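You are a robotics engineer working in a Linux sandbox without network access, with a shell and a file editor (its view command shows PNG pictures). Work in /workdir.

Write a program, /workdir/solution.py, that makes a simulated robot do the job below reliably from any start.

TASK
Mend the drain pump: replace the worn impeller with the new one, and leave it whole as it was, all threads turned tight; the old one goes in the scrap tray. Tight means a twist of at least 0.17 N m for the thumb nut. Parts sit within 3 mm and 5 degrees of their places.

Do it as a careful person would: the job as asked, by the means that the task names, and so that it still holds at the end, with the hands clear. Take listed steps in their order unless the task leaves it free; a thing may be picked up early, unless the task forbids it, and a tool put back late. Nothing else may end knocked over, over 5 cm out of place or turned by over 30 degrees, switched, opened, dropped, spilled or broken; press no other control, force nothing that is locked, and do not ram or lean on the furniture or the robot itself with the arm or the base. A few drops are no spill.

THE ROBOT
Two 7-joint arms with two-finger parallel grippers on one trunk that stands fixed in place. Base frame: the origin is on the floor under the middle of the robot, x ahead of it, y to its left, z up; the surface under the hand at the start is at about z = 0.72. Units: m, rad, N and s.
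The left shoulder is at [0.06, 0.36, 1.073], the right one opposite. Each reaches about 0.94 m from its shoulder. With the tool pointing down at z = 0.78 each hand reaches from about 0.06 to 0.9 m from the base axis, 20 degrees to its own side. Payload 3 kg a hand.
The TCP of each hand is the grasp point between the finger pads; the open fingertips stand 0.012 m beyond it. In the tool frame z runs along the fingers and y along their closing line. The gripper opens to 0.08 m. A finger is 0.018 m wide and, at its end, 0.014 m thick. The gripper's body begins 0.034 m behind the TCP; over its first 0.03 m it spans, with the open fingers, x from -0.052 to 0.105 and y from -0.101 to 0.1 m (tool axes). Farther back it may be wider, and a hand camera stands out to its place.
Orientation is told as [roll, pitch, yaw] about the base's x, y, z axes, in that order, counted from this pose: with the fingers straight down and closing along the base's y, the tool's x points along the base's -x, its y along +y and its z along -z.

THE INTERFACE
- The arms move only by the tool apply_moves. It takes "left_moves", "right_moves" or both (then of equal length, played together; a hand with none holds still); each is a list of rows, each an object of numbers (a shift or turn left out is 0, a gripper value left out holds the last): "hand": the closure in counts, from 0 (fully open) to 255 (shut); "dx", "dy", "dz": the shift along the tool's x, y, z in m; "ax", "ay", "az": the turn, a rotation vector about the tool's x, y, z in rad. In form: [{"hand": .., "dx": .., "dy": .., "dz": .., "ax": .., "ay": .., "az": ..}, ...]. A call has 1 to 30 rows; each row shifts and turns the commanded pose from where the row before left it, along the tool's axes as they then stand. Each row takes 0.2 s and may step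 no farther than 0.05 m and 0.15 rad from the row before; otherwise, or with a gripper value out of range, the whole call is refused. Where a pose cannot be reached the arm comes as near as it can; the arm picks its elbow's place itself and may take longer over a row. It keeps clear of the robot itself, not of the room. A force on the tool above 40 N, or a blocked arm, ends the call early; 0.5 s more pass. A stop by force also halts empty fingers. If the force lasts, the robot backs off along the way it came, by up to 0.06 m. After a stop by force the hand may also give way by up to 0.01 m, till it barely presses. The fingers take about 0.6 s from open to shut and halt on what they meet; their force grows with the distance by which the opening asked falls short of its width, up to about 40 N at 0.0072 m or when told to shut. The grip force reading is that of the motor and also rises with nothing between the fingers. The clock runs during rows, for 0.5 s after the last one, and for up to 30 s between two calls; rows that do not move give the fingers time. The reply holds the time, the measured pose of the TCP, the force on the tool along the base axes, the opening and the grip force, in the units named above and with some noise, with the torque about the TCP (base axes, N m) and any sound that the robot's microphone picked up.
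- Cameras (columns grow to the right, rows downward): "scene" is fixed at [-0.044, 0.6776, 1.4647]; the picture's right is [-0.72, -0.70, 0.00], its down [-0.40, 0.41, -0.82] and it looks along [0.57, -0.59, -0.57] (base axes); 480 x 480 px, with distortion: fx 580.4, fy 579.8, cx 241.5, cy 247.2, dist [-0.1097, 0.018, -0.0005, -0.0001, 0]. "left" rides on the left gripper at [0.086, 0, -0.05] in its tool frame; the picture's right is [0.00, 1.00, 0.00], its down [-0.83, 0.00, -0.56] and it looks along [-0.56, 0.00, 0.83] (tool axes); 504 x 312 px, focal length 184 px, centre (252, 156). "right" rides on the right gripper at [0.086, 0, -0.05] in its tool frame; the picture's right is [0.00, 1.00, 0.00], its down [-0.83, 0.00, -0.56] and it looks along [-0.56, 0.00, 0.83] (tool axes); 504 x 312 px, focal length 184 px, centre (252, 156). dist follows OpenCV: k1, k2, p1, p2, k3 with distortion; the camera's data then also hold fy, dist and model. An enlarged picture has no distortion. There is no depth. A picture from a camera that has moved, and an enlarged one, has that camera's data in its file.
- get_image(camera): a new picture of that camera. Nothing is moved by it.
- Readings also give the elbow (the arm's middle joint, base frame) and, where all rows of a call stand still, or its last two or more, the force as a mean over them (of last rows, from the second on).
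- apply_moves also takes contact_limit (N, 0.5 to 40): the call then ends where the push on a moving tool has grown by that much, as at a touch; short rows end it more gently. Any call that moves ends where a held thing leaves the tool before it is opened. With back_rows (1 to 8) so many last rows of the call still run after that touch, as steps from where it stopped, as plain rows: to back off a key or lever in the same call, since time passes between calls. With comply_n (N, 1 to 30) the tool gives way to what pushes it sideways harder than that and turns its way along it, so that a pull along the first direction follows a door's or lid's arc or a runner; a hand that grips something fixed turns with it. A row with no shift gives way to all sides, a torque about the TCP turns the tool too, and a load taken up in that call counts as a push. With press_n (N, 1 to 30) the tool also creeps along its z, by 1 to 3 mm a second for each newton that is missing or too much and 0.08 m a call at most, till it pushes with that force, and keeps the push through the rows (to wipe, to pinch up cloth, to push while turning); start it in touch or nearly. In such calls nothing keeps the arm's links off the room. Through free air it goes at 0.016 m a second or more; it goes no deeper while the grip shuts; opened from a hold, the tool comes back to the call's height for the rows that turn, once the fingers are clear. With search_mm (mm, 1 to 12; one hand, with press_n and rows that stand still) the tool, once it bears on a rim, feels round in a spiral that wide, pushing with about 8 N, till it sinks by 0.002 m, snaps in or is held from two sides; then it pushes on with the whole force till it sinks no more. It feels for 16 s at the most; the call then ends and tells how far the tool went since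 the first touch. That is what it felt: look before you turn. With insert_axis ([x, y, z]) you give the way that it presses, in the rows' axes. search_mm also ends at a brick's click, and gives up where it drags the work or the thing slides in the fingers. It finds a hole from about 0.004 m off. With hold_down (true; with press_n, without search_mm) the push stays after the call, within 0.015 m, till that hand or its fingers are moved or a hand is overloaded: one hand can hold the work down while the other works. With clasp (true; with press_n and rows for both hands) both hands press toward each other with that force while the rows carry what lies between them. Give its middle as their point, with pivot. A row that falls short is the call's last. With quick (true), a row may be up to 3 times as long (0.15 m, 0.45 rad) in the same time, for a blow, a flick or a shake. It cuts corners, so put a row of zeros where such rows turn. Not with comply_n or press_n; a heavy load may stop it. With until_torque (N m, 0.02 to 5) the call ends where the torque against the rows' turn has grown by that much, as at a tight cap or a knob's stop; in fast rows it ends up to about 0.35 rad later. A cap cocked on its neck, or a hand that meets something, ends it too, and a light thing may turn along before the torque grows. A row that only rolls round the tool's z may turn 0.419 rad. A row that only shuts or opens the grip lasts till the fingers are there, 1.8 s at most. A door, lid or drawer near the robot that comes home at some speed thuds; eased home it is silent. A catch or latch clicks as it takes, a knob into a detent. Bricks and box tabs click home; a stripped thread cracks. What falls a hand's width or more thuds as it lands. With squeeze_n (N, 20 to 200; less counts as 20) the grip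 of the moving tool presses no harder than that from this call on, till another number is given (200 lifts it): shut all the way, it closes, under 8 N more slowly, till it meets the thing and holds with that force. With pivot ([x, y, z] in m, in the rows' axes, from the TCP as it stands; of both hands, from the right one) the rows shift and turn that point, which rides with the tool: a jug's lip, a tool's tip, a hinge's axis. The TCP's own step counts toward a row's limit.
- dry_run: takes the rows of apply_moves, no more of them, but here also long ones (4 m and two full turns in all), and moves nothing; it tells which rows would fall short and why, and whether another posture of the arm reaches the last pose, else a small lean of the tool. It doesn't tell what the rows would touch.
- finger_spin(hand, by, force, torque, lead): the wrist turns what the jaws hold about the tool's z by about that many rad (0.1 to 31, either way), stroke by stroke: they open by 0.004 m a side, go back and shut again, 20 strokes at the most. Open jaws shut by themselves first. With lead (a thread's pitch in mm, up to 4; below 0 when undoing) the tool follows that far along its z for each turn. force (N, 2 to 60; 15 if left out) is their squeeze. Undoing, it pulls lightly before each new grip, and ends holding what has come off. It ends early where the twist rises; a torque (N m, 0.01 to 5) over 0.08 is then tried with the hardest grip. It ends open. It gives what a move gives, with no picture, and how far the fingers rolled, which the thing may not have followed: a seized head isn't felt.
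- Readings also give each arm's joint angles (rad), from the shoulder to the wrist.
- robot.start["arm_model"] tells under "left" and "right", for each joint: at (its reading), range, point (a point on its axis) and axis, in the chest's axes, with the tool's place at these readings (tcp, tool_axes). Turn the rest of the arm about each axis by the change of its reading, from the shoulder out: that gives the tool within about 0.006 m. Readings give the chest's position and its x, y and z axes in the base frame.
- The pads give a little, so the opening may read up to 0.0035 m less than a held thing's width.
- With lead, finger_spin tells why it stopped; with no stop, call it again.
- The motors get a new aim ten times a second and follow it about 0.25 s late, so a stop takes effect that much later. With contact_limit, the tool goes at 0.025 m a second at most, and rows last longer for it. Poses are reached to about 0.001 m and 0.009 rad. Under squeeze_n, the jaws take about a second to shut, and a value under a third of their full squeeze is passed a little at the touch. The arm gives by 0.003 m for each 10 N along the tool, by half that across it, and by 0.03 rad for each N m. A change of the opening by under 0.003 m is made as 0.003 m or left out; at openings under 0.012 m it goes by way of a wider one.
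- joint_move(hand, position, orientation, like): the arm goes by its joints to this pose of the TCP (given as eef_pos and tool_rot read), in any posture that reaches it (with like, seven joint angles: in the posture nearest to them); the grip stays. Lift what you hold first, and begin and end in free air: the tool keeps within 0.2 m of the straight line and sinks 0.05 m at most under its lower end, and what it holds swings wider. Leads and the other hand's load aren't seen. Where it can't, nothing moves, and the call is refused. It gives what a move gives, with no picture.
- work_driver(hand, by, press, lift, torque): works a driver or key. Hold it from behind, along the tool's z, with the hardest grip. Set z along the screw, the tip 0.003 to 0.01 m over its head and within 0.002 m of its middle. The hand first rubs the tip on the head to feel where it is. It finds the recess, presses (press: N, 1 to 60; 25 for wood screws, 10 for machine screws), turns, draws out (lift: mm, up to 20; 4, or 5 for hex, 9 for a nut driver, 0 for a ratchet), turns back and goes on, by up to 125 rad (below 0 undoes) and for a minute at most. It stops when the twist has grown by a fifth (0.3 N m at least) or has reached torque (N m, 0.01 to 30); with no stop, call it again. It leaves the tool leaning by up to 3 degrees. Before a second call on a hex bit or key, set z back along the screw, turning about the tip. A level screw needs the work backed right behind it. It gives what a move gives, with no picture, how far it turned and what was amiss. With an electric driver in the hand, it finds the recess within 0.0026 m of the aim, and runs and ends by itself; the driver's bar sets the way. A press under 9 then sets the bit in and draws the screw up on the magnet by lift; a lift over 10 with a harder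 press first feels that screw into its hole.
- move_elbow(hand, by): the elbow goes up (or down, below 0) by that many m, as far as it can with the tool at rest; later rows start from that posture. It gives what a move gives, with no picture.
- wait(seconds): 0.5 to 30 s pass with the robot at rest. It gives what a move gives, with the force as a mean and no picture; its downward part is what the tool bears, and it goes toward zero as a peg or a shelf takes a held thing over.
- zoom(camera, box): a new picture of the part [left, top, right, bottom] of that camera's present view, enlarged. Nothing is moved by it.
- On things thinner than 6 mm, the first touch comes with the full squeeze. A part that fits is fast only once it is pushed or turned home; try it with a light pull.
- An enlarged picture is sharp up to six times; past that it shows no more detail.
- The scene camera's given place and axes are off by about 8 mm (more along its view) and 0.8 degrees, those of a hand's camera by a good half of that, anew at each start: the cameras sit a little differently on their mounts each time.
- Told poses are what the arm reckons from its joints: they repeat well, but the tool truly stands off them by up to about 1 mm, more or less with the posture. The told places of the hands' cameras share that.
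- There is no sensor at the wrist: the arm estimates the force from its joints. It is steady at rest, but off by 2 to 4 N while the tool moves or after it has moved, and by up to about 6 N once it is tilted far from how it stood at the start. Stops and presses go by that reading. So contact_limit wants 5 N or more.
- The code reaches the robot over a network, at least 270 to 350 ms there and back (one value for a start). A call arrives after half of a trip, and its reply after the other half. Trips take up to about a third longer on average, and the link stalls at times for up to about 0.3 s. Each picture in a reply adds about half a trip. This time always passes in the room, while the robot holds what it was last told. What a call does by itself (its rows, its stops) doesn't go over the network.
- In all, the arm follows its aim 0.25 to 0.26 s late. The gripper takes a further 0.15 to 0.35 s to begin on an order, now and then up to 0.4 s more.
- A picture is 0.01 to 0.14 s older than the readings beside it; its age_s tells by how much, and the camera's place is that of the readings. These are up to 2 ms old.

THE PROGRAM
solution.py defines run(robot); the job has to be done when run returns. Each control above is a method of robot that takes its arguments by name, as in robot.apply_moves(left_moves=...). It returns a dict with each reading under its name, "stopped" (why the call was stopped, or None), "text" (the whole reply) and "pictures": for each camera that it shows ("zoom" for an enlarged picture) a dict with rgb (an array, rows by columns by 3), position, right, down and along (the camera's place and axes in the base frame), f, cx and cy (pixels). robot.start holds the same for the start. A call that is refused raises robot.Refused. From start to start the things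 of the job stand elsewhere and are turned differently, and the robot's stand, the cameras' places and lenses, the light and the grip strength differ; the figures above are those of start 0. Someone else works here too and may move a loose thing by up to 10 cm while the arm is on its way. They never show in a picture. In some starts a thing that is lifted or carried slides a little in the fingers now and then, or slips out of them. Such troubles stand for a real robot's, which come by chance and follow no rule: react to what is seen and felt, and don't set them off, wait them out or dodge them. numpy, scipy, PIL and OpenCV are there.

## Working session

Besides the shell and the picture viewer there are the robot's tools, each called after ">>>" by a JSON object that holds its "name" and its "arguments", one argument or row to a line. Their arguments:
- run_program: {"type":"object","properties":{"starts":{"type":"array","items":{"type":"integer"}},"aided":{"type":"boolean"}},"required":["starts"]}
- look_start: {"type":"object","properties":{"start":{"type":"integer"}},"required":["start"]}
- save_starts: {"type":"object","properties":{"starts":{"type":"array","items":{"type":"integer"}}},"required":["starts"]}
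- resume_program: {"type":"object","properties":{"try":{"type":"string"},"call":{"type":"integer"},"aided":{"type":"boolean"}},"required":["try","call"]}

Start 0 reads:
time: 0.0
left_eef_pos: [0.5223, 0.3788, 1.1077]
left_tool_rot: [0.0, 0.002, 0.0]
left_contact_force: [0.0, -0.1, 0.1]
left_wrist_torque: [0.0, 0.01, 0.01]
left_width: 0.08
left_gripper_force: 0.1
left_joint angles: [-0.051, -0.281, 0.009, 2.281, 0.003, 1.143, -0.044]
left_elbow: [0.052, 0.3588, 1.399]
right_eef_pos: [0.407, -0.0528, 1.103]
right_tool_rot: [0.0, 0.0, 0.0]
right_contact_force: [0.0, -0.2, 0.0]
right_wrist_torque: [0.02, 0.0, 0.0]
right_width: 0.08
right_gripper_force: 0.0
right_joint angles: [0.567, -0.279, 0.147, 2.288, 0.045, 1.131, 0.688]
right_elbow: [0.046, -0.3549, 1.3991]
chest position: [-0.0, -0.0001, 1.073]
chest axes: [[1.0, 0.0, 0.0], [0.0, 1.0, 0.0], [0.0, 0.0, 1.0]]
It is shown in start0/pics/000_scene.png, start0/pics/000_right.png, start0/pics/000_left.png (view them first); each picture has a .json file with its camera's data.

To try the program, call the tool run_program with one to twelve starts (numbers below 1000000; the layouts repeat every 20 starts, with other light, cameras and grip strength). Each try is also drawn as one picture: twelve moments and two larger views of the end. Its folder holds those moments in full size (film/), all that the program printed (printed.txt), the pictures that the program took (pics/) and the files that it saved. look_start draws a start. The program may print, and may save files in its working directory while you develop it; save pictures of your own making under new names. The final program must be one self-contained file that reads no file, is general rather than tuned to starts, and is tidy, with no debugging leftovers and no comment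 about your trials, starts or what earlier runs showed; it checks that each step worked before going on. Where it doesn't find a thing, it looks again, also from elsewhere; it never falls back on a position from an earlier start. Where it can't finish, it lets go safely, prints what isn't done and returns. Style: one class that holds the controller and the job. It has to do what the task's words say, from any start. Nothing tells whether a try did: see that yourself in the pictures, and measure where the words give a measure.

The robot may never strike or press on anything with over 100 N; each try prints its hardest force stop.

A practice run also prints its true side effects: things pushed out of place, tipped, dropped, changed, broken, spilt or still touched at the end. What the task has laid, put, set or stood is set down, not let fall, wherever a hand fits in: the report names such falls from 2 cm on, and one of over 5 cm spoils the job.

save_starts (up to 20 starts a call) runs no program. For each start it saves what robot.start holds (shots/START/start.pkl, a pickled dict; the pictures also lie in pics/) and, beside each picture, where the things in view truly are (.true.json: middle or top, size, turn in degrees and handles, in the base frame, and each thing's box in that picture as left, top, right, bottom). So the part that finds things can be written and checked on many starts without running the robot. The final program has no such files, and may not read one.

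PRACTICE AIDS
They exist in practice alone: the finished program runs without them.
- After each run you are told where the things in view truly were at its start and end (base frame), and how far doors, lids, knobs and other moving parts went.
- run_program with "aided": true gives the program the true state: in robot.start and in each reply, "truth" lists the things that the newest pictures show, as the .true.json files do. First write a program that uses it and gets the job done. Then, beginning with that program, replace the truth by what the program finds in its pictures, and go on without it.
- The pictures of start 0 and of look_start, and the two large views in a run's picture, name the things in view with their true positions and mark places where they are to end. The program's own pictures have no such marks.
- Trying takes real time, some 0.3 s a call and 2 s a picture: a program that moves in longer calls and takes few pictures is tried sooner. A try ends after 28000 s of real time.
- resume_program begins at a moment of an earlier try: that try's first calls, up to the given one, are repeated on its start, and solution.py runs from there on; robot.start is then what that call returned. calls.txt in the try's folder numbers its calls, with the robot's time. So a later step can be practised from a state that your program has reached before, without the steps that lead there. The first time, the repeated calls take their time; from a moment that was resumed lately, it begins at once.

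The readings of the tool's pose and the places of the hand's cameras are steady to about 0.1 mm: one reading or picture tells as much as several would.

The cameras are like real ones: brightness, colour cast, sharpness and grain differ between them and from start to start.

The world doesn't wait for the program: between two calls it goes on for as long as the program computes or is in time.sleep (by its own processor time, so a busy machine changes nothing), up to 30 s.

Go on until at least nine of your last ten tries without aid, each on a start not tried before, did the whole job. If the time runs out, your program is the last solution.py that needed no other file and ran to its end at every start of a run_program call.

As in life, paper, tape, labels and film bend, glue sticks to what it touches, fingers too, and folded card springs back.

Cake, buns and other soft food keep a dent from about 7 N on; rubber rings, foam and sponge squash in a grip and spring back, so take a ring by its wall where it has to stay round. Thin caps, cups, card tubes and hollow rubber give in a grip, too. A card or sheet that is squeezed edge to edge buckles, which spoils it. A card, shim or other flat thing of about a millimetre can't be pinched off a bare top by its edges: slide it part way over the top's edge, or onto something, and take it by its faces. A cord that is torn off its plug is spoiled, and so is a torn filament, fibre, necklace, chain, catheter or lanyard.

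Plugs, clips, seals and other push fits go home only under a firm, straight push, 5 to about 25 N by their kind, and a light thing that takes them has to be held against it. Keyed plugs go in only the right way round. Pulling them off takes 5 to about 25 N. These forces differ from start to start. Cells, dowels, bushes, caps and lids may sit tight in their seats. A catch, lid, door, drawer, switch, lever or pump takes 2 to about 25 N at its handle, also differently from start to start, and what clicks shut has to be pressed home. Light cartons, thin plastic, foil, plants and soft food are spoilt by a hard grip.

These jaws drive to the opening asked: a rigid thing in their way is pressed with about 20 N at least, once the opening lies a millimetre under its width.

```bash
cd /workdir; ls -laR . | head -50; for f in start0/pics/*.json; do echo $f; cat $f; echo; done; nproc; free -g; python3 -c "import numpy, scipy, cv2, PIL, sys; print(sys.version, numpy.__version__, scipy.__version__, cv2.__version__, PIL.__version__)"
```

```text
.:
total 16
drwxr-xr-x  4 agent agent 4096 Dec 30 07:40 .
drwxr-xr-x 22 root  root  4096 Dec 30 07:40 ..
drwxr-xr-x  2 agent agent 4096 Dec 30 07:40 pics
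drwxr-xr-x  3 agent agent 4096 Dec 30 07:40 start0

./pics:
total 8
drwxr-xr-x 2 agent agent 4096 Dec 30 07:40 .
drwxr-xr-x 4 agent agent 4096 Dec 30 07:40 ..

./start0:
total 12
drwxr-xr-x 3 agent agent 4096 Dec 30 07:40 .
drwxr-xr-x 4 agent agent 4096 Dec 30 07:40 ..
drwxr-xr-x 2 agent agent 4096 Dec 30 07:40 pics

./start0/pics:
total 784
drwxr-xr-x 2 agent agent   4096 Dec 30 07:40 .
drwxr-xr-x 3 agent agent   4096 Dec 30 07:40 ..
-rw-r--r-- 1 agent agent    194 Jan  1  1970 000_left.json
-rw-r--r-- 1 agent agent 204080 Jan  1  1970 000_left.png
-rw-r--r-- 1 agent agent    195 Jan  1  1970 000_right.json
-rw-r--r-- 1 agent agent 221522 Jan  1  1970 000_right.png
-rw-r--r-- 1 agent agent    278 Jan  1  1970 000_scene.json
-rw-r--r-- 1 agent agent 350675 Jan  1  1970 000_scene.png
start0/pics/000_left.json
{"position": [0.4374, 0.3793, 1.1594], "right": [-0.0008, 1.0, -0.0002], "down": [0.8265, 0.0008, 0.563], "along": [0.563, 0.0003, -0.8265], "f": 184.0, "cx": 252.0, "cy": 156.0, "age_s": 0.101}
start0/pics/000_right.json
{"position": [0.3206, -0.0527, 1.153], "right": [-0.0015, 1.0, -0.0008], "down": [0.8262, 0.0017, 0.5633], "along": [0.5633, 0.0002, -0.8262], "f": 184.0, "cx": 252.0, "cy": 156.0, "age_s": 0.12}
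start0/pics/000_scene.json
{"position": [-0.044, 0.6776, 1.4647], "right": [-0.7188, -0.6952, 0.0], "down": [-0.3987, 0.4123, -0.8192], "along": [0.5695, -0.5889, -0.5735], "f": 580.4, "cx": 241.5, "cy": 247.2, "fy": 579.8, "dist": [-0.1097, 0.018, -0.0005, -0.0001, 0], "model": "radial", "age_s": 0.112}
2
               total        used        free      shared  buff/cache   available
Mem:               3           0           3           0           0           3
Swap:              0           0           0
3.13.15 (main, Aug  5 2026, 12:25:43) [GCC 15.3.0] 2.3.5 1.16.1 4.12.0 12.3.0
```

View /workdir/start0/pics/000_scene.png

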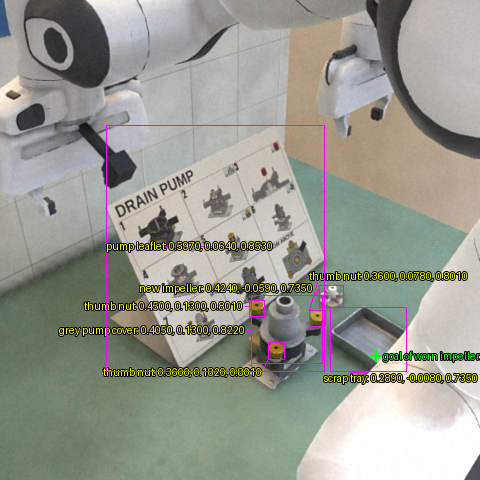

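View /workdir/start0/pics/000_right.png

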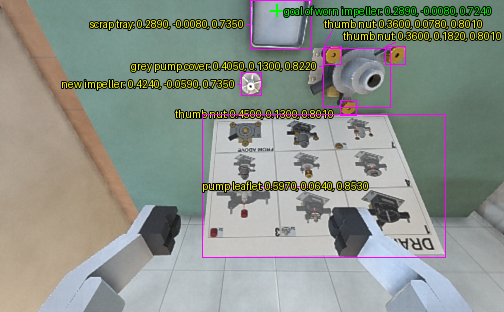

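View /workdir/start0/pics/000_left.png

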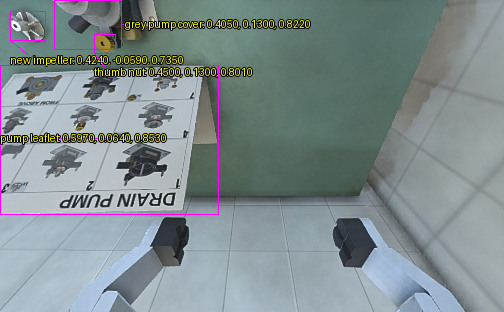

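>>> {"name": "save_starts", "arguments": {
  "starts": [0,1,2,3,4,5,6,7,8,9,10,11,12,13,14,15,16,17,18,19]
}}

```text
shots/0: start.pkl, pics/000_scene.true.json, pics/000_right.true.json, pics/000_left.true.json
shots/1: start.pkl, pics/000_scene.true.json, pics/000_right.true.json, pics/000_left.true.json
shots/2: start.pkl, pics/000_scene.true.json, pics/000_right.true.json, pics/000_left.true.json
shots/3: start.pkl, pics/000_scene.true.json, pics/000_right.true.json, pics/000_left.true.json
shots/4: start.pkl, pics/000_scene.true.json, pics/000_right.true.json, pics/000_left.true.json
shots/5: start.pkl, pics/000_scene.true.json, pics/000_right.true.json, pics/000_left.true.json
shots/6: start.pkl, pics/000_scene.true.json, pics/000_right.true.json, pics/000_left.true.json
shots/7: start.pkl, pics/000_scene.true.json, pics/000_right.true.json, pics/000_left.true.json
shots/8: start.pkl, pics/000_scene.true.json, pics/000_right.true.json, pics/000_left.true.json
shots/9: start.pkl, pics/000_scene.true.json, pics/000_right.true.json, pics/000_left.true.json
shots/10: start.pkl, pics/000_scene.true.json, pics/000_right.true.json, pics/000_left.true.json
shots/11: start.pkl, pics/000_scene.true.json, pics/000_right.true.json, pics/000_left.true.json
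shots/12: start.pkl, pics/000_scene.true.json, pics/000_right.true.json, pics/000_left.true.json
shots/13: start.pkl, pics/000_scene.true.json, pics/000_right.true.json, pics/000_left.true.json
shots/14: start.pkl, pics/000_scene.true.json, pics/000_right.true.json, pics/000_left.true.json
shots/15: start.pkl, pics/000_scene.true.json, pics/000_right.true.json, pics/000_left.true.json
shots/16: start.pkl, pics/000_scene.true.json, pics/000_right.true.json, pics/000_left.true.json
shots/17: start.pkl, pics/000_scene.true.json, pics/000_right.true.json, pics/000_left.true.json
shots/18: start.pkl, pics/000_scene.true.json, pics/000_right.true.json, pics/000_left.true.json
shots/19: start.pkl, pics/000_scene.true.json, pics/000_right.true.json, pics/000_left.true.json
```

```bash
cd /workdir; ls shots/0 shots/0/pics; cat shots/0/pics/000_scene.true.json; echo; python3 -c "
import pickle
s=pickle.load(open('shots/0/start.pkl','rb'))
for k,v in s.items():
    if k=='pictures':
        for c,p in v.items(): print(c,{a:(b if a!='rgb' else b.shape) for a,b in p.items()})
    else: print(k,':',v)
"
```

```text
shots/0:
pics
start.pkl

shots/0/pics:
000_left.json
000_left.png
000_left.true.json
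000_right.json
000_right.png
000_right.true.json
000_scene.json
000_scene.png
000_scene.true.json
{"time_s": 0.0, "things": [{"name": "new impeller", "centre": [0.424, -0.059, 0.735], "size": [0.046, 0.046, 0.03], "yaw": -13.0, "tilt": 0, "foot_top_z": [0.72, 0.75], "box": [319, 285, 343, 307]}, {"name": "grey pump cover", "centre": [0.405, 0.13, 0.822], "size": [0.122, 0.109, 0.07], "yaw": -90.0, "tilt": 0, "foot_top_z": [0.787, 0.857], "box": [251, 295, 322, 363]}, {"name": "thumb nut", "centre": [0.45, 0.13, 0.801], "size": [0.025, 0.025, 0.018], "yaw": -90.0, "tilt": 0, "foot_top_z": [0.792, 0.81], "box": [249, 300, 264, 316]}, {"name": "thumb nut", "centre": [0.36, 0.182, 0.801], "size": [0.025, 0.025, 0.018], "yaw": -90.0, "tilt": 0, "foot_top_z": [0.792, 0.81], "box": [268, 342, 284, 359]}, {"name": "thumb nut", "centre": [0.36, 0.078, 0.801], "size": [0.025, 0.025, 0.018], "yaw": -90.0, "tilt": 0, "foot_top_z": [0.792, 0.81], "box": [309, 310, 325, 326]}, {"name": "scrap tray", "top": [0.289, -0.008, 0.724], "size": [0.124, 0.094], "yaw": -2.0}, {"name": "pump leaflet", "centre": [0.597, 0.064, 0.853], "size": [0.42, 0.193, 0.265], "yaw": -88.0, "tilt": 0, "foot_top_z": [0.72, 0.985], "box": [106, 125, 324, 371]}, {"name": "scrap tray", "centre": [0.289, -0.008, 0.735], "size": [0.13, 0.1, 0.03], "yaw": -2.0, "tilt": 0, "foot_top_z": [0.72, 0.75], "box": [330, 307, 406, 371]}]}
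stopped : None
text : time: 0.0
left_eef_pos: [0.5223, 0.3788, 1.1077]
left_tool_rot: [0.0, 0.002, 0.0]
left_contact_force: [0.0, -0.1, 0.1]
left_wrist_torque: [0.0, 0.01, 0.01]
left_width: 0.08
left_gripper_force: 0.1
left_joint angles: [-0.051, -0.281, 0.009, 2.281, 0.003, 1.143, -0.044]
left_elbow: [0.052, 0.3588, 1.399]
right_eef_pos: [0.407, -0.0528, 1.103]
right_tool_rot: [0.0, 0.0, 0.0]
right_contact_force: [0.0, -0.2, 0.0]
right_wrist_torque: [0.02, 0.0, 0.0]
right_width: 0.08
right_gripper_force: 0.0
right_joint angles: [0.567, -0.279, 0.147, 2.288, 0.045, 1.131, 0.688]
right_elbow: [0.046, -0.3549, 1.3991]
chest position: [-0.0, -0.0001, 1.073]
chest axes: [[1.0, 0.0, 0.0], [0.0, 1.0, 0.0], [0.0, 0.0, 1.0]]
time : 0.0
left_eef_pos : [0.5223, 0.3788, 1.1077]
left_tool_rot : [0.0, 0.002, 0.0]
left_contact_force : [0.0, -0.1, 0.1]
left_wrist_torque : [0.0, 0.01, 0.01]
left_width : 0.08
left_gripper_force : 0.1
left_joint angles : [-0.051, -0.281, 0.009, 2.281, 0.003, 1.143, -0.044]
left_elbow : [0.052, 0.3588, 1.399]
right_eef_pos : [0.407, -0.0528, 1.103]
right_tool_rot : [0.0, 0.0, 0.0]
right_contact_force : [0.0, -0.2, 0.0]
right_wrist_torque : [0.02, 0.0, 0.0]
right_width : 0.08
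right_gripper_force : 0.0
right_joint angles : [0.567, -0.279, 0.147, 2.288, 0.045, 1.131, 0.688]
right_elbow : [0.046, -0.3549, 1.3991]
chest position : [-0.0, -0.0001, 1.073]
chest axes : [[1.0, 0.0, 0.0], [0.0, 1.0, 0.0], [0.0, 0.0, 1.0]]
scene {'position': array([-0.044 ,  0.6776,  1.4647]), 'right': array([-0.7188, -0.6952,  0.    ]), 'down': array([-0.3987,  0.4123, -0.8192]), 'along': array([ 0.5695, -0.5889, -0.5735]), 'f': 580.4, 'cx': 241.5, 'cy': 247.2, 'fy': 579.8, 'dist': array([-1.097e-01,  1.800e-02, -5.000e-04, -1.000e-04,  0.000e+00]), 'model': 'radial', 'age_s': 0.112, 'rgb': (480, 480, 3)}
right {'position': array([ 0.3206, -0.0527,  1.153 ]), 'right': array([-1.5e-03,  1.0e+00, -8.0e-04]), 'down': array([0.8262, 0.0017, 0.5633]), 'along': array([ 5.633e-01,  2.000e-04, -8.262e-01]), 'f': 184.0, 'cx': 252.0, 'cy': 156.0, 'age_s': 0.12, 'rgb': (312, 504, 3)}
left {'position': array([0.4374, 0.3793, 1.1594]), 'right': array([-8.e-04,  1.e+00, -2.e-04]), 'down': array([8.265e-01, 8.000e-04, 5.630e-01]), 'along': array([ 5.630e-01,  3.000e-04, -8.265e-01]), 'f': 184.0, 'cx': 252.0, 'cy': 156.0, 'age_s': 0.101, 'rgb': (312, 504, 3)}
arm_model : {'left': {'at': [-0.05096, -0.28135, 0.00942, 2.28097, 0.00279, 1.14267, -0.04311], 'range': [[-2.86234, 2.86234], [-1.72788, 1.72788], [-2.86234, 2.86234], [0.10472, 3.03687], [-2.86234, 2.86234], [-0.57596, 3.12414], [-3.64774, 2.07694]], 'point': [[0.06, 0.36, 0.0], [0.06, 0.36, 0.0], [-0.0276, 0.3555, 0.3036], [0.0516, 0.3588, 0.3265], [0.4348, 0.3751, 0.2418], [0.4348, 0.3751, 0.2418], [0.5226, 0.3788, 0.1347]], 'axis': [[0.0, 0.0, -1.0], [-0.0509, 0.9987, 0.0], [0.2773, 0.0141, -0.9607], [-0.0418, 0.9991, 0.0026], [-0.9086, -0.0391, 0.4159], [-0.043, 0.9991, 0.0001], [0.0009, -0.0001, 1.0]], 'slides': [False, False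, False, False, False, False, False], 'tcp': [0.5225, 0.3788, 0.0347], 'tool_axes': [[-1.0, 0.0002, 0.0009], [0.0002, 1.0, 0.0001], [-0.0009, 0.0001, -1.0]]}, 'right': {'at': [0.56706, -0.27995, 0.14643, 2.28848, 0.04485, 1.13097, 0.68801], 'range': [[-2.86234, 2.86234], [-1.72788, 1.72788], [-2.86234, 2.86234], [0.10472, 3.03687], [-2.86234, 2.86234], [-0.57596, 3.12414], [-3.64774, 2.07694]], 'point': [[0.06, -0.36, 0.0], [0.06, -0.36, 0.0], [-0.0136, -0.4069, 0.3037], [0.0461, -0.3546, 0.3263], [0.339, -0.1086, 0.2371], [0.339, -0.1086, 0.2371], [0.4069, -0.0527, 0.1301]], 'axis': [[0.0, 0.0, 1.0], [-0.5371, 0.8435, 0.0], [-0.233, -0.1484, 0.9611], [-0.6497, 0.7592, -0.0403], [0.6984, 0.575, -0.4262], [-0.6355, 0.7721, 0.0003], [-0.0005, 0.0, -1.0]], 'slides': [False, False, False, False, False, False, False], 'tcp': [0.4069, -0.0527, 0.0301], 'tool_axes': [[-1.0, -0.0007, 0.0005], [-0.0007, 1.0, 0.0], [-0.0005, 0.0, -1.0]]}}
```

```bash
cd /workdir; mkdir -p dev view; cat > dev/mont.py <<'E'
import pickle, numpy as np, cv2
for cam in ['scene','right','left']:
    ims=[pickle.load(open(f'shots/{i}/start.pkl','rb'))['pictures'][cam]['rgb'].copy() for i in range(20)]
    for i,im in enumerate(ims): cv2.putText(im,str(i),(5,25),0,0.9,(255,0,0),2)
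    n=4
    if cam=='scene':
        for h in range(2):
            sub=ims[h*10:h*10+10]+[ims[0]*0]*2
            m=np.vstack([np.hstack(sub[r*n:r*n+n]) for r in range(3)])
            cv2.imwrite(f'view/m_{cam}{h}.png',m[...,::-1])
    else:
        m=np.vstack([np.hstack(ims[r*n:r*n+n]) for r in range(5)])
        cv2.imwrite(f'view/m_{cam}.png',m[...,::-1])
E
python3 dev/mont.py
python3 - <<'E'
import json,pickle
for i in range(20):
    T={}
    s=pickle.load(open(f'shots/{i}/start.pkl','rb'))
    print(i,s['left_eef_pos'],s['right_eef_pos'], s['pictures']['scene']['position'])
    seen=set()
    for c in ['scene','right','left']:
        t=json.load(open(f'shots/{i}/pics/000_{c}.true.json'))
        if isinstance(t,dict): t=t.get('things',t)
        for o in t:
            o=dict(o); o.pop('box',None)
            k=json.dumps(o)
            if k not in seen:
                seen.add(k); print('   ',k[:200])
E
```

```text
0 [0.5223, 0.3788, 1.1077] [0.407, -0.0528, 1.103] [-0.044   0.6776  1.4647]
    {"name": "new impeller", "centre": [0.424, -0.059, 0.735], "size": [0.046, 0.046, 0.03], "yaw": -13.0, "tilt": 0, "foot_top_z": [0.72, 0.75]}
    {"name": "grey pump cover", "centre": [0.405, 0.13, 0.822], "size": [0.122, 0.109, 0.07], "yaw": -90.0, "tilt": 0, "foot_top_z": [0.787, 0.857]}
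    {"name": "thumb nut", "centre": [0.45, 0.13, 0.801], "size": [0.025, 0.025, 0.018], "yaw": -90.0, "tilt": 0, "foot_top_z": [0.792, 0.81]}
    {"name": "thumb nut", "centre": [0.36, 0.182, 0.801], "size": [0.025, 0.025, 0.018], "yaw": -90.0, "tilt": 0, "foot_top_z": [0.792, 0.81]}
    {"name": "thumb nut", "centre": [0.36, 0.078, 0.801], "size": [0.025, 0.025, 0.018], "yaw": -90.0, "tilt": 0, "foot_top_z": [0.792, 0.81]}
    {"name": "scrap tray", "top": [0.289, -0.008, 0.724], "size": [0.124, 0.094], "yaw": -2.0}
    {"name": "pump leaflet", "centre": [0.597, 0.064, 0.853], "size": [0.42, 0.193, 0.265], "yaw": -88.0, "tilt": 0, "foot_top_z": [0.72, 0.985]}
    {"name": "scrap tray", "centre": [0.289, -0.008, 0.735], "size": [0.13, 0.1, 0.03], "yaw": -2.0, "tilt": 0, "foot_top_z": [0.72, 0.75]}
1 [0.6002, 0.2645, 1.1085] [0.6176, -0.2172, 1.1242] [ 0.1858 -0.179   1.7589]
    {"name": "new impeller", "centre": [0.419, -0.045, 0.735], "size": [0.046, 0.046, 0.03], "yaw": -81.0, "tilt": 0, "foot_top_z": [0.72, 0.75]}
    {"name": "yellow strainer", "centre": [0.39, 0.08, 0.809], "size": [0.04, 0.04, 0.045], "yaw": -90.0, "tilt": 0, "foot_top_z": [0.787, 0.832]}
    {"name": "grey pump cover", "centre": [0.405, 0.08, 0.822], "size": [0.122, 0.109, 0.07], "yaw": -90.0, "tilt": 0, "foot_top_z": [0.787, 0.857]}
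    {"name": "thumb nut", "centre": [0.45, 0.08, 0.801], "size": [0.025, 0.025, 0.018], "yaw": -90.0, "tilt": 0, "foot_top_z": [0.792, 0.81]}
    {"name": "thumb nut", "centre": [0.36, 0.132, 0.801], "size": [0.025, 0.025, 0.018], "yaw": -90.0, "tilt": 0, "foot_top_z": [0.792, 0.81]}
    {"name": "thumb nut", "centre": [0.36, 0.028, 0.801], "size": [0.025, 0.025, 0.018], "yaw": -90.0, "tilt": 0, "foot_top_z": [0.792, 0.81]}
    {"name": "scrap tray", "top": [0.551, -0.145, 0.724], "size": [0.124, 0.094], "yaw": -57.0}
    {"name": "pump leaflet", "centre": [0.646, 0.212, 0.853], "size": [0.42, 0.193, 0.265], "yaw": -78.0, "tilt": 0, "foot_top_z": [0.72, 0.985]}
    {"name": "scrap tray", "centre": [0.551, -0.145, 0.735], "size": [0.13, 0.1, 0.03], "yaw": -57.0, "tilt": 0, "foot_top_z": [0.72, 0.75]}
2 [0.4241, 0.505, 1.0808] [0.4056, 0.0612, 1.0619] [0.2092 0.3288 1.7098]
    {"name": "new impeller", "centre": [0.501, 0.249, 0.735], "size": [0.046, 0.046, 0.03], "yaw": 116.0, "tilt": 0, "foot_top_z": [0.72, 0.75]}
    {"name": "yellow strainer", "centre": [0.39, 0.23, 0.809], "size": [0.04, 0.04, 0.045], "yaw": -90.0, "tilt": 0, "foot_top_z": [0.787, 0.832]}
    {"name": "grey pump cover", "centre": [0.405, 0.23, 0.822], "size": [0.122, 0.109, 0.07], "yaw": -90.0, "tilt": 0, "foot_top_z": [0.787, 0.857]}
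    {"name": "thumb nut", "centre": [0.45, 0.23, 0.801], "size": [0.025, 0.025, 0.018], "yaw": -90.0, "tilt": 0, "foot_top_z": [0.792, 0.81]}
    {"name": "thumb nut", "centre": [0.36, 0.282, 0.801], "size": [0.025, 0.025, 0.018], "yaw": -90.0, "tilt": 0, "foot_top_z": [0.792, 0.81]}
    {"name": "thumb nut", "centre": [0.36, 0.178, 0.801], "size": [0.025, 0.025, 0.018], "yaw": -90.0, "tilt": 0, "foot_top_z": [0.792, 0.81]}
    {"name": "scrap tray", "top": [0.395, 0.031, 0.724], "size": [0.124, 0.094], "yaw": -113.0}
    {"name": "scrap tray", "centre": [0.395, 0.031, 0.735], "size": [0.13, 0.1, 0.03], "yaw": -113.0, "tilt": 0, "foot_top_z": [0.72, 0.75]}
    {"name": "pump leaflet", "centre": [0.74, 0.216, 0.853], "size": [0.42, 0.193, 0.265], "yaw": -98.0, "tilt": 0, "foot_top_z": [0.72, 0.985]}
3 [0.4696, 0.2217, 1.0845] [0.6596, -0.1696, 1.1218] [ 0.0942 -0.0111  1.6816]
    {"name": "new impeller", "centre": [0.422, -0.173, 0.735], "size": [0.046, 0.046, 0.03], "yaw": 66.0, "tilt": 0, "foot_top_z": [0.72, 0.75]}
    {"name": "yellow strainer", "centre": [0.44, 0.13, 0.809], "size": [0.04, 0.04, 0.045], "yaw": -90.0, "tilt": 0, "foot_top_z": [0.787, 0.832]}
    {"name": "grey pump cover", "centre": [0.455, 0.13, 0.822], "size": [0.122, 0.109, 0.07], "yaw": -90.0, "tilt": 0, "foot_top_z": [0.787, 0.857]}
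    {"name": "thumb nut", "centre": [0.5, 0.13, 0.801], "size": [0.025, 0.025, 0.018], "yaw": -90.0, "tilt": 0, "foot_top_z": [0.792, 0.81]}
    {"name": "thumb nut", "centre": [0.41, 0.182, 0.801], "size": [0.025, 0.025, 0.018], "yaw": -90.0, "tilt": 0, "foot_top_z": [0.792, 0.81]}
    {"name": "thumb nut", "centre": [0.41, 0.078, 0.801], "size": [0.025, 0.025, 0.018], "yaw": -90.0, "tilt": 0, "foot_top_z": [0.792, 0.81]}
    {"name": "scrap tray", "top": [0.389, -0.061, 0.724], "size": [0.124, 0.094], "yaw": 9.0}
    {"name": "pump leaflet", "centre": [0.73, -0.004, 0.853], "size": [0.42, 0.193, 0.265], "yaw": -100.0, "tilt": 0, "foot_top_z": [0.72, 0.985]}
4 [0.5221, 0.3035, 1.1151] [0.518, -0.1847, 1.0845] [ 0.2063 -0.0384  1.7097]
    {"name": "new impeller", "centre": [0.557, 0.119, 0.735], "size": [0.046, 0.046, 0.03], "yaw": -37.0, "tilt": 0, "foot_top_z": [0.72, 0.75]}
    {"name": "yellow strainer", "centre": [0.44, 0.08, 0.809], "size": [0.04, 0.04, 0.045], "yaw": -90.0, "tilt": 0, "foot_top_z": [0.787, 0.832]}
    {"name": "grey pump cover", "centre": [0.455, 0.08, 0.822], "size": [0.122, 0.109, 0.07], "yaw": -90.0, "tilt": 0, "foot_top_z": [0.787, 0.857]}
    {"name": "thumb nut", "centre": [0.5, 0.08, 0.801], "size": [0.025, 0.025, 0.018], "yaw": -90.0, "tilt": 0, "foot_top_z": [0.792, 0.81]}
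    {"name": "thumb nut", "centre": [0.41, 0.132, 0.801], "size": [0.025, 0.025, 0.018], "yaw": -90.0, "tilt": 0, "foot_top_z": [0.792, 0.81]}
    {"name": "thumb nut", "centre": [0.41, 0.028, 0.801], "size": [0.025, 0.025, 0.018], "yaw": -90.0, "tilt": 0, "foot_top_z": [0.792, 0.81]}
    {"name": "scrap tray", "top": [0.377, -0.092, 0.724], "size": [0.124, 0.094], "yaw": 0.0}
    {"name": "scrap tray", "centre": [0.377, -0.092, 0.735], "size": [0.13, 0.1, 0.03], "yaw": 0.0, "tilt": 0, "foot_top_z": [0.72, 0.75]}
    {"name": "pump leaflet", "centre": [0.742, 0.07, 0.853], "size": [0.42, 0.193, 0.265], "yaw": -96.0, "tilt": 0, "foot_top_z": [0.72, 0.985]}
5 [0.524, 0.3747, 1.137] [0.4058, -0.0617, 1.0747] [0.2379 0.2284 1.7317]
    {"name": "new impeller", "centre": [0.466, 0.063, 0.735], "size": [0.046, 0.046, 0.03], "yaw": -14.0, "tilt": 0, "foot_top_z": [0.72, 0.75]}
    {"name": "yellow strainer", "centre": [0.39, 0.13, 0.809], "size": [0.04, 0.04, 0.045], "yaw": -90.0, "tilt": 0, "foot_top_z": [0.787, 0.832]}
    {"name": "grey pump cover", "centre": [0.405, 0.13, 0.822], "size": [0.122, 0.109, 0.07], "yaw": -90.0, "tilt": 0, "foot_top_z": [0.787, 0.857]}
    {"name": "thumb nut", "centre": [0.45, 0.13, 0.801], "size": [0.025, 0.025, 0.018], "yaw": -90.0, "tilt": 0, "foot_top_z": [0.792, 0.81]}
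    {"name": "thumb nut", "centre": [0.36, 0.182, 0.801], "size": [0.025, 0.025, 0.018], "yaw": -90.0, "tilt": 0, "foot_top_z": [0.792, 0.81]}
    {"name": "thumb nut", "centre": [0.36, 0.078, 0.801], "size": [0.025, 0.025, 0.018], "yaw": -90.0, "tilt": 0, "foot_top_z": [0.792, 0.81]}
    {"name": "scrap tray", "top": [0.448, -0.083, 0.724], "size": [0.124, 0.094], "yaw": -72.0}
    {"name": "scrap tray", "centre": [0.448, -0.083, 0.735], "size": [0.13, 0.1, 0.03], "yaw": -72.0, "tilt": 0, "foot_top_z": [0.72, 0.75]}
6 [0.481, 0.4932, 1.0703] [0.4094, -0.0323, 1.075] [-0.147  -0.3423  1.3946]
    {"name": "new impeller", "centre": [0.346, 0.157, 0.735], "size": [0.046, 0.046, 0.03], "yaw": 34.0, "tilt": 0, "foot_top_z": [0.72, 0.75]}
    {"name": "grey pump cover", "centre": [0.455, 0.18, 0.822], "size": [0.122, 0.109, 0.07], "yaw": -90.0, "tilt": 0, "foot_top_z": [0.787, 0.857]}
    {"name": "thumb nut", "centre": [0.5, 0.18, 0.801], "size": [0.025, 0.025, 0.018], "yaw": -90.0, "tilt": 0, "foot_top_z": [0.792, 0.81]}
    {"name": "thumb nut", "centre": [0.41, 0.232, 0.801], "size": [0.025, 0.025, 0.018], "yaw": -90.0, "tilt": 0, "foot_top_z": [0.792, 0.81]}
    {"name": "thumb nut", "centre": [0.41, 0.128, 0.801], "size": [0.025, 0.025, 0.018], "yaw": -90.0, "tilt": 0, "foot_top_z": [0.792, 0.81]}
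    {"name": "scrap tray", "top": [0.478, -0.057, 0.724], "size": [0.124, 0.094], "yaw": 142.0}
    {"name": "scrap tray", "centre": [0.478, -0.057, 0.735], "size": [0.13, 0.1, 0.03], "yaw": 142.0, "tilt": 0, "foot_top_z": [0.72, 0.75]}
    {"name": "pump leaflet", "centre": [0.736, 0.293, 0.853], "size": [0.42, 0.193, 0.265], "yaw": -108.0, "tilt": 0, "foot_top_z": [0.72, 0.985]}
7 [0.6065, 0.2998, 1.1085] [0.6, -0.114, 1.0786] [ 0.1251 -0.101   2.1099]
    {"name": "new impeller", "centre": [0.459, 0.132, 0.735], "size": [0.046, 0.046, 0.03], "yaw": -31.0, "tilt": 0, "foot_top_z": [0.72, 0.75]}
    {"name": "yellow strainer", "centre": [0.59, 0.13, 0.809], "size": [0.04, 0.04, 0.045], "yaw": -90.0, "tilt": 0, "foot_top_z": [0.787, 0.832]}
    {"name": "grey pump cover", "centre": [0.605, 0.13, 0.822], "size": [0.122, 0.109, 0.07], "yaw": -90.0, "tilt": 0, "foot_top_z": [0.787, 0.857]}
    {"name": "thumb nut", "centre": [0.65, 0.13, 0.801], "size": [0.025, 0.025, 0.018], "yaw": -90.0, "tilt": 0, "foot_top_z": [0.792, 0.81]}
    {"name": "thumb nut", "centre": [0.56, 0.182, 0.801], "size": [0.025, 0.025, 0.018], "yaw": -90.0, "tilt": 0, "foot_top_z": [0.792, 0.81]}
    {"name": "thumb nut", "centre": [0.56, 0.078, 0.801], "size": [0.025, 0.025, 0.018], "yaw": -90.0, "tilt": 0, "foot_top_z": [0.792, 0.81]}
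    {"name": "scrap tray", "top": [0.603, -0.206, 0.724], "size": [0.124, 0.094], "yaw": -22.0}
    {"name": "scrap tray", "centre": [0.603, -0.206, 0.735], "size": [0.13, 0.1, 0.03], "yaw": -22.0, "tilt": 0, "foot_top_z": [0.72, 0.75]}
    {"name": "pump leaflet", "centre": [0.803, 0.238, 0.853], "size": [0.42, 0.193, 0.265], "yaw": -83.0, "tilt": 0, "foot_top_z": [0.72, 0.985]}
8 [0.5024, 0.4616, 1.0434] [0.5926, -0.0199, 1.0366] [0.0533 0.2909 1.7373]
    {"name": "new impeller", "centre": [0.325, -0.006, 0.735], "size": [0.046, 0.046, 0.03], "yaw": -73.0, "tilt": 0, "foot_top_z": [0.72, 0.75]}
    {"name": "yellow strainer", "centre": [0.39, 0.18, 0.809], "size": [0.04, 0.04, 0.045], "yaw": -90.0, "tilt": 0, "foot_top_z": [0.787, 0.832]}
    {"name": "grey pump cover", "centre": [0.405, 0.18, 0.822], "size": [0.122, 0.109, 0.07], "yaw": -90.0, "tilt": 0, "foot_top_z": [0.787, 0.857]}
    {"name": "thumb nut", "centre": [0.45, 0.18, 0.801], "size": [0.025, 0.025, 0.018], "yaw": -90.0, "tilt": 0, "foot_top_z": [0.792, 0.81]}
    {"name": "thumb nut", "centre": [0.36, 0.232, 0.801], "size": [0.025, 0.025, 0.018], "yaw": -90.0, "tilt": 0, "foot_top_z": [0.792, 0.81]}
    {"name": "thumb nut", "centre": [0.36, 0.128, 0.801], "size": [0.025, 0.025, 0.018], "yaw": -90.0, "tilt": 0, "foot_top_z": [0.792, 0.81]}
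    {"name": "scrap tray", "top": [0.422, -0.13, 0.724], "size": [0.124, 0.094], "yaw": -167.0}
    {"name": "pump leaflet", "centre": [0.655, 0.194, 0.853], "size": [0.42, 0.193, 0.265], "yaw": -91.0, "tilt": 0, "foot_top_z": [0.72, 0.985]}
    {"name": "scrap tray", "centre": [0.422, -0.13, 0.735], "size": [0.13, 0.1, 0.03], "yaw": -167.0, "tilt": 0, "foot_top_z": [0.72, 0.75]}
9 [0.6458, 0.1854, 1.1344] [0.5988, -0.2441, 1.0702] [-0.0154  0.1097  2.0968]
    {"name": "new impeller", "centre": [0.352, -0.087, 0.735], "size": [0.046, 0.046, 0.03], "yaw": -52.0, "tilt": 0, "foot_top_z": [0.72, 0.75]}
    {"name": "yellow strainer", "centre": [0.44, 0.03, 0.809], "size": [0.04, 0.04, 0.045], "yaw": -90.0, "tilt": 0, "foot_top_z": [0.787, 0.832]}
    {"name": "grey pump cover", "centre": [0.455, 0.03, 0.822], "size": [0.122, 0.109, 0.07], "yaw": -90.0, "tilt": 0, "foot_top_z": [0.787, 0.857]}
    {"name": "thumb nut", "centre": [0.5, 0.03, 0.801], "size": [0.025, 0.025, 0.018], "yaw": -90.0, "tilt": 0, "foot_top_z": [0.792, 0.81]}
    {"name": "thumb nut", "centre": [0.41, 0.082, 0.801], "size": [0.025, 0.025, 0.018], "yaw": -90.0, "tilt": 0, "foot_top_z": [0.792, 0.81]}
    {"name": "thumb nut", "centre": [0.41, -0.022, 0.801], "size": [0.025, 0.025, 0.018], "yaw": -90.0, "tilt": 0, "foot_top_z": [0.792, 0.81]}
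    {"name": "scrap tray", "top": [0.525, -0.17, 0.724], "size": [0.124, 0.094], "yaw": 45.0}
    {"name": "scrap tray", "centre": [0.525, -0.17, 0.735], "size": [0.13, 0.1, 0.03], "yaw": 45.0, "tilt": 0, "foot_top_z": [0.72, 0.75]}
    {"name": "pump leaflet", "centre": [0.785, 0.142, 0.853], "size": [0.42, 0.193, 0.265], "yaw": -101.0, "tilt": 0, "foot_top_z": [0.72, 0.985]}
10 [0.4472, 0.3274, 1.0832] [0.5426, -0.1387, 1.1076] [-0.0546 -0.1436  2.0601]
    {"name": "new impeller", "centre": [0.301, 0.065, 0.735], "size": [0.046, 0.046, 0.03], "yaw": 147.0, "tilt": 0, "foot_top_z": [0.72, 0.75]}
    {"name": "yellow strainer", "centre": [0.39, 0.13, 0.809], "size": [0.04, 0.04, 0.045], "yaw": -90.0, "tilt": 0, "foot_top_z": [0.787, 0.832]}
    {"name": "grey pump cover", "centre": [0.405, 0.13, 0.822], "size": [0.122, 0.109, 0.07], "yaw": -90.0, "tilt": 0, "foot_top_z": [0.787, 0.857]}
    {"name": "thumb nut", "centre": [0.45, 0.13, 0.801], "size": [0.025, 0.025, 0.018], "yaw": -90.0, "tilt": 0, "foot_top_z": [0.792, 0.81]}
    {"name": "thumb nut", "centre": [0.36, 0.182, 0.801], "size": [0.025, 0.025, 0.018], "yaw": -90.0, "tilt": 0, "foot_top_z": [0.792, 0.81]}
    {"name": "thumb nut", "centre": [0.36, 0.078, 0.801], "size": [0.025, 0.025, 0.018], "yaw": -90.0, "tilt": 0, "foot_top_z": [0.792, 0.81]}
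    {"name": "scrap tray", "top": [0.394, -0.13, 0.724], "size": [0.124, 0.094], "yaw": -44.0}
    {"name": "pump leaflet", "centre": [0.69, 0.224, 0.853], "size": [0.42, 0.193, 0.265], "yaw": -84.0, "tilt": 0, "foot_top_z": [0.72, 0.985]}
    {"name": "scrap tray", "centre": [0.394, -0.13, 0.735], "size": [0.13, 0.1, 0.03], "yaw": -44.0, "tilt": 0, "foot_top_z": [0.72, 0.75]}
11 [0.3698, 0.3896, 1.066] [0.4058, 0.0606, 1.0947] [0.1114 0.1174 1.725 ]
    {"name": "new impeller", "centre": [0.499, 0.382, 0.735], "size": [0.046, 0.046, 0.03], "yaw": 57.0, "tilt": 0, "foot_top_z": [0.72, 0.75]}
    {"name": "yellow strainer", "centre": [0.44, 0.23, 0.809], "size": [0.04, 0.04, 0.045], "yaw": -90.0, "tilt": 0, "foot_top_z": [0.787, 0.832]}
    {"name": "grey pump cover", "centre": [0.455, 0.23, 0.822], "size": [0.122, 0.109, 0.07], "yaw": -90.0, "tilt": 0, "foot_top_z": [0.787, 0.857]}
    {"name": "thumb nut", "centre": [0.5, 0.23, 0.801], "size": [0.025, 0.025, 0.018], "yaw": -90.0, "tilt": 0, "foot_top_z": [0.792, 0.81]}
    {"name": "thumb nut", "centre": [0.41, 0.282, 0.801], "size": [0.025, 0.025, 0.018], "yaw": -90.0, "tilt": 0, "foot_top_z": [0.792, 0.81]}
    {"name": "thumb nut", "centre": [0.41, 0.178, 0.801], "size": [0.025, 0.025, 0.018], "yaw": -90.0, "tilt": 0, "foot_top_z": [0.792, 0.81]}
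    {"name": "scrap tray", "top": [0.351, 0.057, 0.724], "size": [0.124, 0.094], "yaw": 127.0}
    {"name": "scrap tray", "centre": [0.351, 0.057, 0.735], "size": [0.13, 0.1, 0.03], "yaw": 127.0, "tilt": 0, "foot_top_z": [0.72, 0.75]}
    {"name": "pump leaflet", "centre": [0.659, 0.339, 0.853], "size": [0.42, 0.193, 0.265], "yaw": -90.0, "tilt": 0, "foot_top_z": [0.72, 0.985]}
12 [0.5637, 0.3279, 1.1339] [0.5056, -0.1374, 1.0534] [-0.0135  0.6423  1.2086]
    {"name": "new impeller", "centre": [0.58, 0.208, 0.735], "size": [0.046, 0.046, 0.03], "yaw": 166.0, "tilt": 0, "foot_top_z": [0.72, 0.75]}
    {"name": "grey pump cover", "centre": [0.555, 0.08, 0.822], "size": [0.122, 0.109, 0.07], "yaw": -90.0, "tilt": 0, "foot_top_z": [0.787, 0.857]}
    {"name": "thumb nut", "centre": [0.6, 0.08, 0.801], "size": [0.025, 0.025, 0.018], "yaw": -90.0, "tilt": 0, "foot_top_z": [0.792, 0.81]}
    {"name": "thumb nut", "centre": [0.51, 0.132, 0.801], "size": [0.025, 0.025, 0.018], "yaw": -90.0, "tilt": 0, "foot_top_z": [0.792, 0.81]}
    {"name": "thumb nut", "centre": [0.51, 0.028, 0.801], "size": [0.025, 0.025, 0.018], "yaw": -90.0, "tilt": 0, "foot_top_z": [0.792, 0.81]}
    {"name": "scrap tray", "top": [0.667, -0.25, 0.724], "size": [0.124, 0.094], "yaw": -108.0}
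    {"name": "scrap tray", "centre": [0.667, -0.25, 0.735], "size": [0.13, 0.1, 0.03], "yaw": -108.0, "tilt": 0, "foot_top_z": [0.72, 0.75]}
13 [0.5825, 0.2812, 1.0901] [0.5998, -0.2462, 1.0493] [0.1756 0.134  1.7466]
    {"name": "new impeller", "centre": [0.469, 0.196, 0.735], "size": [0.046, 0.046, 0.03], "yaw": 75.0, "tilt": 0, "foot_top_z": [0.72, 0.75]}
    {"name": "yellow strainer", "centre": [0.39, 0.03, 0.809], "size": [0.04, 0.04, 0.045], "yaw": -90.0, "tilt": 0, "foot_top_z": [0.787, 0.832]}
    {"name": "grey pump cover", "centre": [0.405, 0.03, 0.822], "size": [0.122, 0.109, 0.07], "yaw": -90.0, "tilt": 0, "foot_top_z": [0.787, 0.857]}
    {"name": "thumb nut", "centre": [0.45, 0.03, 0.801], "size": [0.025, 0.025, 0.018], "yaw": -90.0, "tilt": 0, "foot_top_z": [0.792, 0.81]}
    {"name": "thumb nut", "centre": [0.36, 0.082, 0.801], "size": [0.025, 0.025, 0.018], "yaw": -90.0, "tilt": 0, "foot_top_z": [0.792, 0.81]}
    {"name": "thumb nut", "centre": [0.36, -0.022, 0.801], "size": [0.025, 0.025, 0.018], "yaw": -90.0, "tilt": 0, "foot_top_z": [0.792, 0.81]}
    {"name": "scrap tray", "top": [0.383, -0.233, 0.724], "size": [0.124, 0.094], "yaw": -73.0}
    {"name": "pump leaflet", "centre": [0.678, -0.055, 0.853], "size": [0.42, 0.193, 0.265], "yaw": -90.0, "tilt": 0, "foot_top_z": [0.72, 0.985]}
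    {"name": "scrap tray", "centre": [0.383, -0.233, 0.735], "size": [0.13, 0.1, 0.03], "yaw": -73.0, "tilt": 0, "foot_top_z": [0.72, 0.75]}
14 [0.4894, 0.191, 1.0585] [0.6235, -0.2366, 1.0368] [3.0000e-04 5.7120e-01 1.4463e+00]
    {"name": "new impeller", "centre": [0.409, -0.035, 0.735], "size": [0.046, 0.046, 0.03], "yaw": 154.0, "tilt": 0, "foot_top_z": [0.72, 0.75]}
    {"name": "yellow strainer", "centre": [0.44, 0.08, 0.809], "size": [0.04, 0.04, 0.045], "yaw": -90.0, "tilt": 0, "foot_top_z": [0.787, 0.832]}
    {"name": "grey pump cover", "centre": [0.455, 0.08, 0.822], "size": [0.122, 0.109, 0.07], "yaw": -90.0, "tilt": 0, "foot_top_z": [0.787, 0.857]}
    {"name": "thumb nut", "centre": [0.5, 0.08, 0.801], "size": [0.025, 0.025, 0.018], "yaw": -90.0, "tilt": 0, "foot_top_z": [0.792, 0.81]}
    {"name": "thumb nut", "centre": [0.41, 0.132, 0.801], "size": [0.025, 0.025, 0.018], "yaw": -90.0, "tilt": 0, "foot_top_z": [0.792, 0.81]}
    {"name": "thumb nut", "centre": [0.41, 0.028, 0.801], "size": [0.025, 0.025, 0.018], "yaw": -90.0, "tilt": 0, "foot_top_z": [0.792, 0.81]}
    {"name": "scrap tray", "top": [0.458, -0.217, 0.724], "size": [0.124, 0.094], "yaw": 39.0}
    {"name": "pump leaflet", "centre": [0.71, 0.198, 0.853], "size": [0.42, 0.193, 0.265], "yaw": -82.0, "tilt": 0, "foot_top_z": [0.72, 0.985]}
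    {"name": "scrap tray", "centre": [0.458, -0.217, 0.735], "size": [0.13, 0.1, 0.03], "yaw": 39.0, "tilt": 0, "foot_top_z": [0.72, 0.75]}
15 [0.5257, 0.1609, 1.066] [0.581, -0.2327, 1.0977] [ 0.4057 -0.0579  1.7475]
    {"name": "new impeller", "centre": [0.67, 0.057, 0.735], "size": [0.046, 0.046, 0.03], "yaw": -104.0, "tilt": 0, "foot_top_z": [0.72, 0.75]}
    {"name": "yellow strainer", "centre": [0.54, -0.02, 0.809], "size": [0.04, 0.04, 0.045], "yaw": -90.0, "tilt": 0, "foot_top_z": [0.787, 0.832]}
    {"name": "grey pump cover", "centre": [0.555, -0.02, 0.822], "size": [0.122, 0.109, 0.07], "yaw": -90.0, "tilt": 0, "foot_top_z": [0.787, 0.857]}
    {"name": "thumb nut", "centre": [0.6, -0.02, 0.801], "size": [0.025, 0.025, 0.018], "yaw": -90.0, "tilt": 0, "foot_top_z": [0.792, 0.81]}
    {"name": "thumb nut", "centre": [0.51, 0.032, 0.801], "size": [0.025, 0.025, 0.018], "yaw": -90.0, "tilt": 0, "foot_top_z": [0.792, 0.81]}
    {"name": "thumb nut", "centre": [0.51, -0.072, 0.801], "size": [0.025, 0.025, 0.018], "yaw": -90.0, "tilt": 0, "foot_top_z": [0.792, 0.81]}
    {"name": "scrap tray", "top": [0.69, -0.1, 0.724], "size": [0.124, 0.094], "yaw": 12.0}
    {"name": "scrap tray", "centre": [0.69, -0.1, 0.735], "size": [0.13, 0.1, 0.03], "yaw": 12.0, "tilt": 0, "foot_top_z": [0.72, 0.75]}
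16 [0.5751, 0.3363, 1.086] [0.6184, -0.226, 1.0923] [-0.0322 -0.2403  1.6397]
    {"name": "new impeller", "centre": [0.376, -0.019, 0.735], "size": [0.046, 0.046, 0.03], "yaw": 13.0, "tilt": 0, "foot_top_z": [0.72, 0.75]}
    {"name": "grey pump cover", "centre": [0.455, 0.08, 0.822], "size": [0.122, 0.109, 0.07], "yaw": -90.0, "tilt": 0, "foot_top_z": [0.787, 0.857]}
    {"name": "thumb nut", "centre": [0.5, 0.08, 0.801], "size": [0.025, 0.025, 0.018], "yaw": -90.0, "tilt": 0, "foot_top_z": [0.792, 0.81]}
    {"name": "thumb nut", "centre": [0.41, 0.132, 0.801], "size": [0.025, 0.025, 0.018], "yaw": -90.0, "tilt": 0, "foot_top_z": [0.792, 0.81]}
    {"name": "thumb nut", "centre": [0.41, 0.028, 0.801], "size": [0.025, 0.025, 0.018], "yaw": -90.0, "tilt": 0, "foot_top_z": [0.792, 0.81]}
    {"name": "scrap tray", "top": [0.56, -0.105, 0.724], "size": [0.124, 0.094], "yaw": 141.0}
    {"name": "pump leaflet", "centre": [0.791, 0.198, 0.853], "size": [0.42, 0.193, 0.265], "yaw": -99.0, "tilt": 0, "foot_top_z": [0.72, 0.985]}
    {"name": "scrap tray", "centre": [0.56, -0.105, 0.735], "size": [0.13, 0.1, 0.03], "yaw": 141.0, "tilt": 0, "foot_top_z": [0.72, 0.75]}
17 [0.5104, 0.3891, 1.0323] [0.5998, -0.0971, 1.1396] [0.0565 0.6434 1.4735]
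    {"name": "new impeller", "centre": [0.539, 0.048, 0.735], "size": [0.046, 0.046, 0.03], "yaw": -27.0, "tilt": 0, "foot_top_z": [0.72, 0.75]}
    {"name": "grey pump cover", "centre": [0.455, 0.13, 0.822], "size": [0.122, 0.109, 0.07], "yaw": -90.0, "tilt": 0, "foot_top_z": [0.787, 0.857]}
    {"name": "thumb nut", "centre": [0.5, 0.13, 0.801], "size": [0.025, 0.025, 0.018], "yaw": -90.0, "tilt": 0, "foot_top_z": [0.792, 0.81]}
    {"name": "thumb nut", "centre": [0.41, 0.182, 0.801], "size": [0.025, 0.025, 0.018], "yaw": -90.0, "tilt": 0, "foot_top_z": [0.792, 0.81]}
    {"name": "thumb nut", "centre": [0.41, 0.078, 0.801], "size": [0.025, 0.025, 0.018], "yaw": -90.0, "tilt": 0, "foot_top_z": [0.792, 0.81]}
    {"name": "scrap tray", "top": [0.562, -0.102, 0.724], "size": [0.124, 0.094], "yaw": -51.0}
    {"name": "scrap tray", "centre": [0.562, -0.102, 0.735], "size": [0.13, 0.1, 0.03], "yaw": -51.0, "tilt": 0, "foot_top_z": [0.72, 0.75]}
    {"name": "pump leaflet", "centre": [0.793, 0.152, 0.853], "size": [0.42, 0.193, 0.265], "yaw": -96.0, "tilt": 0, "foot_top_z": [0.72, 0.985]}
18 [0.4537, 0.3263, 1.0323] [0.519, -0.1796, 1.0927] [0.1462 0.1713 1.7543]
    {"name": "new impeller", "centre": [0.467, -0.036, 0.735], "size": [0.046, 0.046, 0.03], "yaw": -99.0, "tilt": 0, "foot_top_z": [0.72, 0.75]}
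    {"name": "yellow strainer", "centre": [0.39, 0.13, 0.809], "size": [0.04, 0.04, 0.045], "yaw": -90.0, "tilt": 0, "foot_top_z": [0.787, 0.832]}
    {"name": "grey pump cover", "centre": [0.405, 0.13, 0.822], "size": [0.122, 0.109, 0.07], "yaw": -90.0, "tilt": 0, "foot_top_z": [0.787, 0.857]}
    {"name": "thumb nut", "centre": [0.45, 0.13, 0.801], "size": [0.025, 0.025, 0.018], "yaw": -90.0, "tilt": 0, "foot_top_z": [0.792, 0.81]}
    {"name": "thumb nut", "centre": [0.36, 0.182, 0.801], "size": [0.025, 0.025, 0.018], "yaw": -90.0, "tilt": 0, "foot_top_z": [0.792, 0.81]}
    {"name": "thumb nut", "centre": [0.36, 0.078, 0.801], "size": [0.025, 0.025, 0.018], "yaw": -90.0, "tilt": 0, "foot_top_z": [0.792, 0.81]}
    {"name": "scrap tray", "top": [0.367, -0.185, 0.724], "size": [0.124, 0.094], "yaw": -64.0}
    {"name": "pump leaflet", "centre": [0.659, 0.155, 0.853], "size": [0.42, 0.193, 0.265], "yaw": -103.0, "tilt": 0, "foot_top_z": [0.72, 0.985]}
    {"name": "scrap tray", "centre": [0.367, -0.185, 0.735], "size": [0.13, 0.1, 0.03], "yaw": -64.0, "tilt": 0, "foot_top_z": [0.72, 0.75]}
19 [0.4664, 0.3661, 1.1041] [0.6147, -0.1622, 1.0817] [ 0.1597 -0.0392  1.7853]
    {"name": "new impeller", "centre": [0.487, 0.067, 0.735], "size": [0.046, 0.046, 0.03], "yaw": -153.0, "tilt": 0, "foot_top_z": [0.72, 0.75]}
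    {"name": "yellow strainer", "centre": [0.49, 0.18, 0.809], "size": [0.04, 0.04, 0.045], "yaw": -90.0, "tilt": 0, "foot_top_z": [0.787, 0.832]}
    {"name": "grey pump cover", "centre": [0.505, 0.18, 0.822], "size": [0.122, 0.109, 0.07], "yaw": -90.0, "tilt": 0, "foot_top_z": [0.787, 0.857]}
    {"name": "thumb nut", "centre": [0.55, 0.18, 0.801], "size": [0.025, 0.025, 0.018], "yaw": -90.0, "tilt": 0, "foot_top_z": [0.792, 0.81]}
    {"name": "thumb nut", "centre": [0.46, 0.232, 0.801], "size": [0.025, 0.025, 0.018], "yaw": -90.0, "tilt": 0, "foot_top_z": [0.792, 0.81]}
    {"name": "thumb nut", "centre": [0.46, 0.128, 0.801], "size": [0.025, 0.025, 0.018], "yaw": -90.0, "tilt": 0, "foot_top_z": [0.792, 0.81]}
    {"name": "scrap tray", "top": [0.401, -0.153, 0.724], "size": [0.124, 0.094], "yaw": -89.0}
    {"name": "scrap tray", "centre": [0.401, -0.153, 0.735], "size": [0.13, 0.1, 0.03], "yaw": -89.0, "tilt": 0, "foot_top_z": [0.72, 0.75]}
    {"name": "pump leaflet", "centre": [0.753, 0.292, 0.853], "size": [0.42, 0.193, 0.265], "yaw": -97.0, "tilt": 0, "foot_top_z": [0.72, 0.985]}
```

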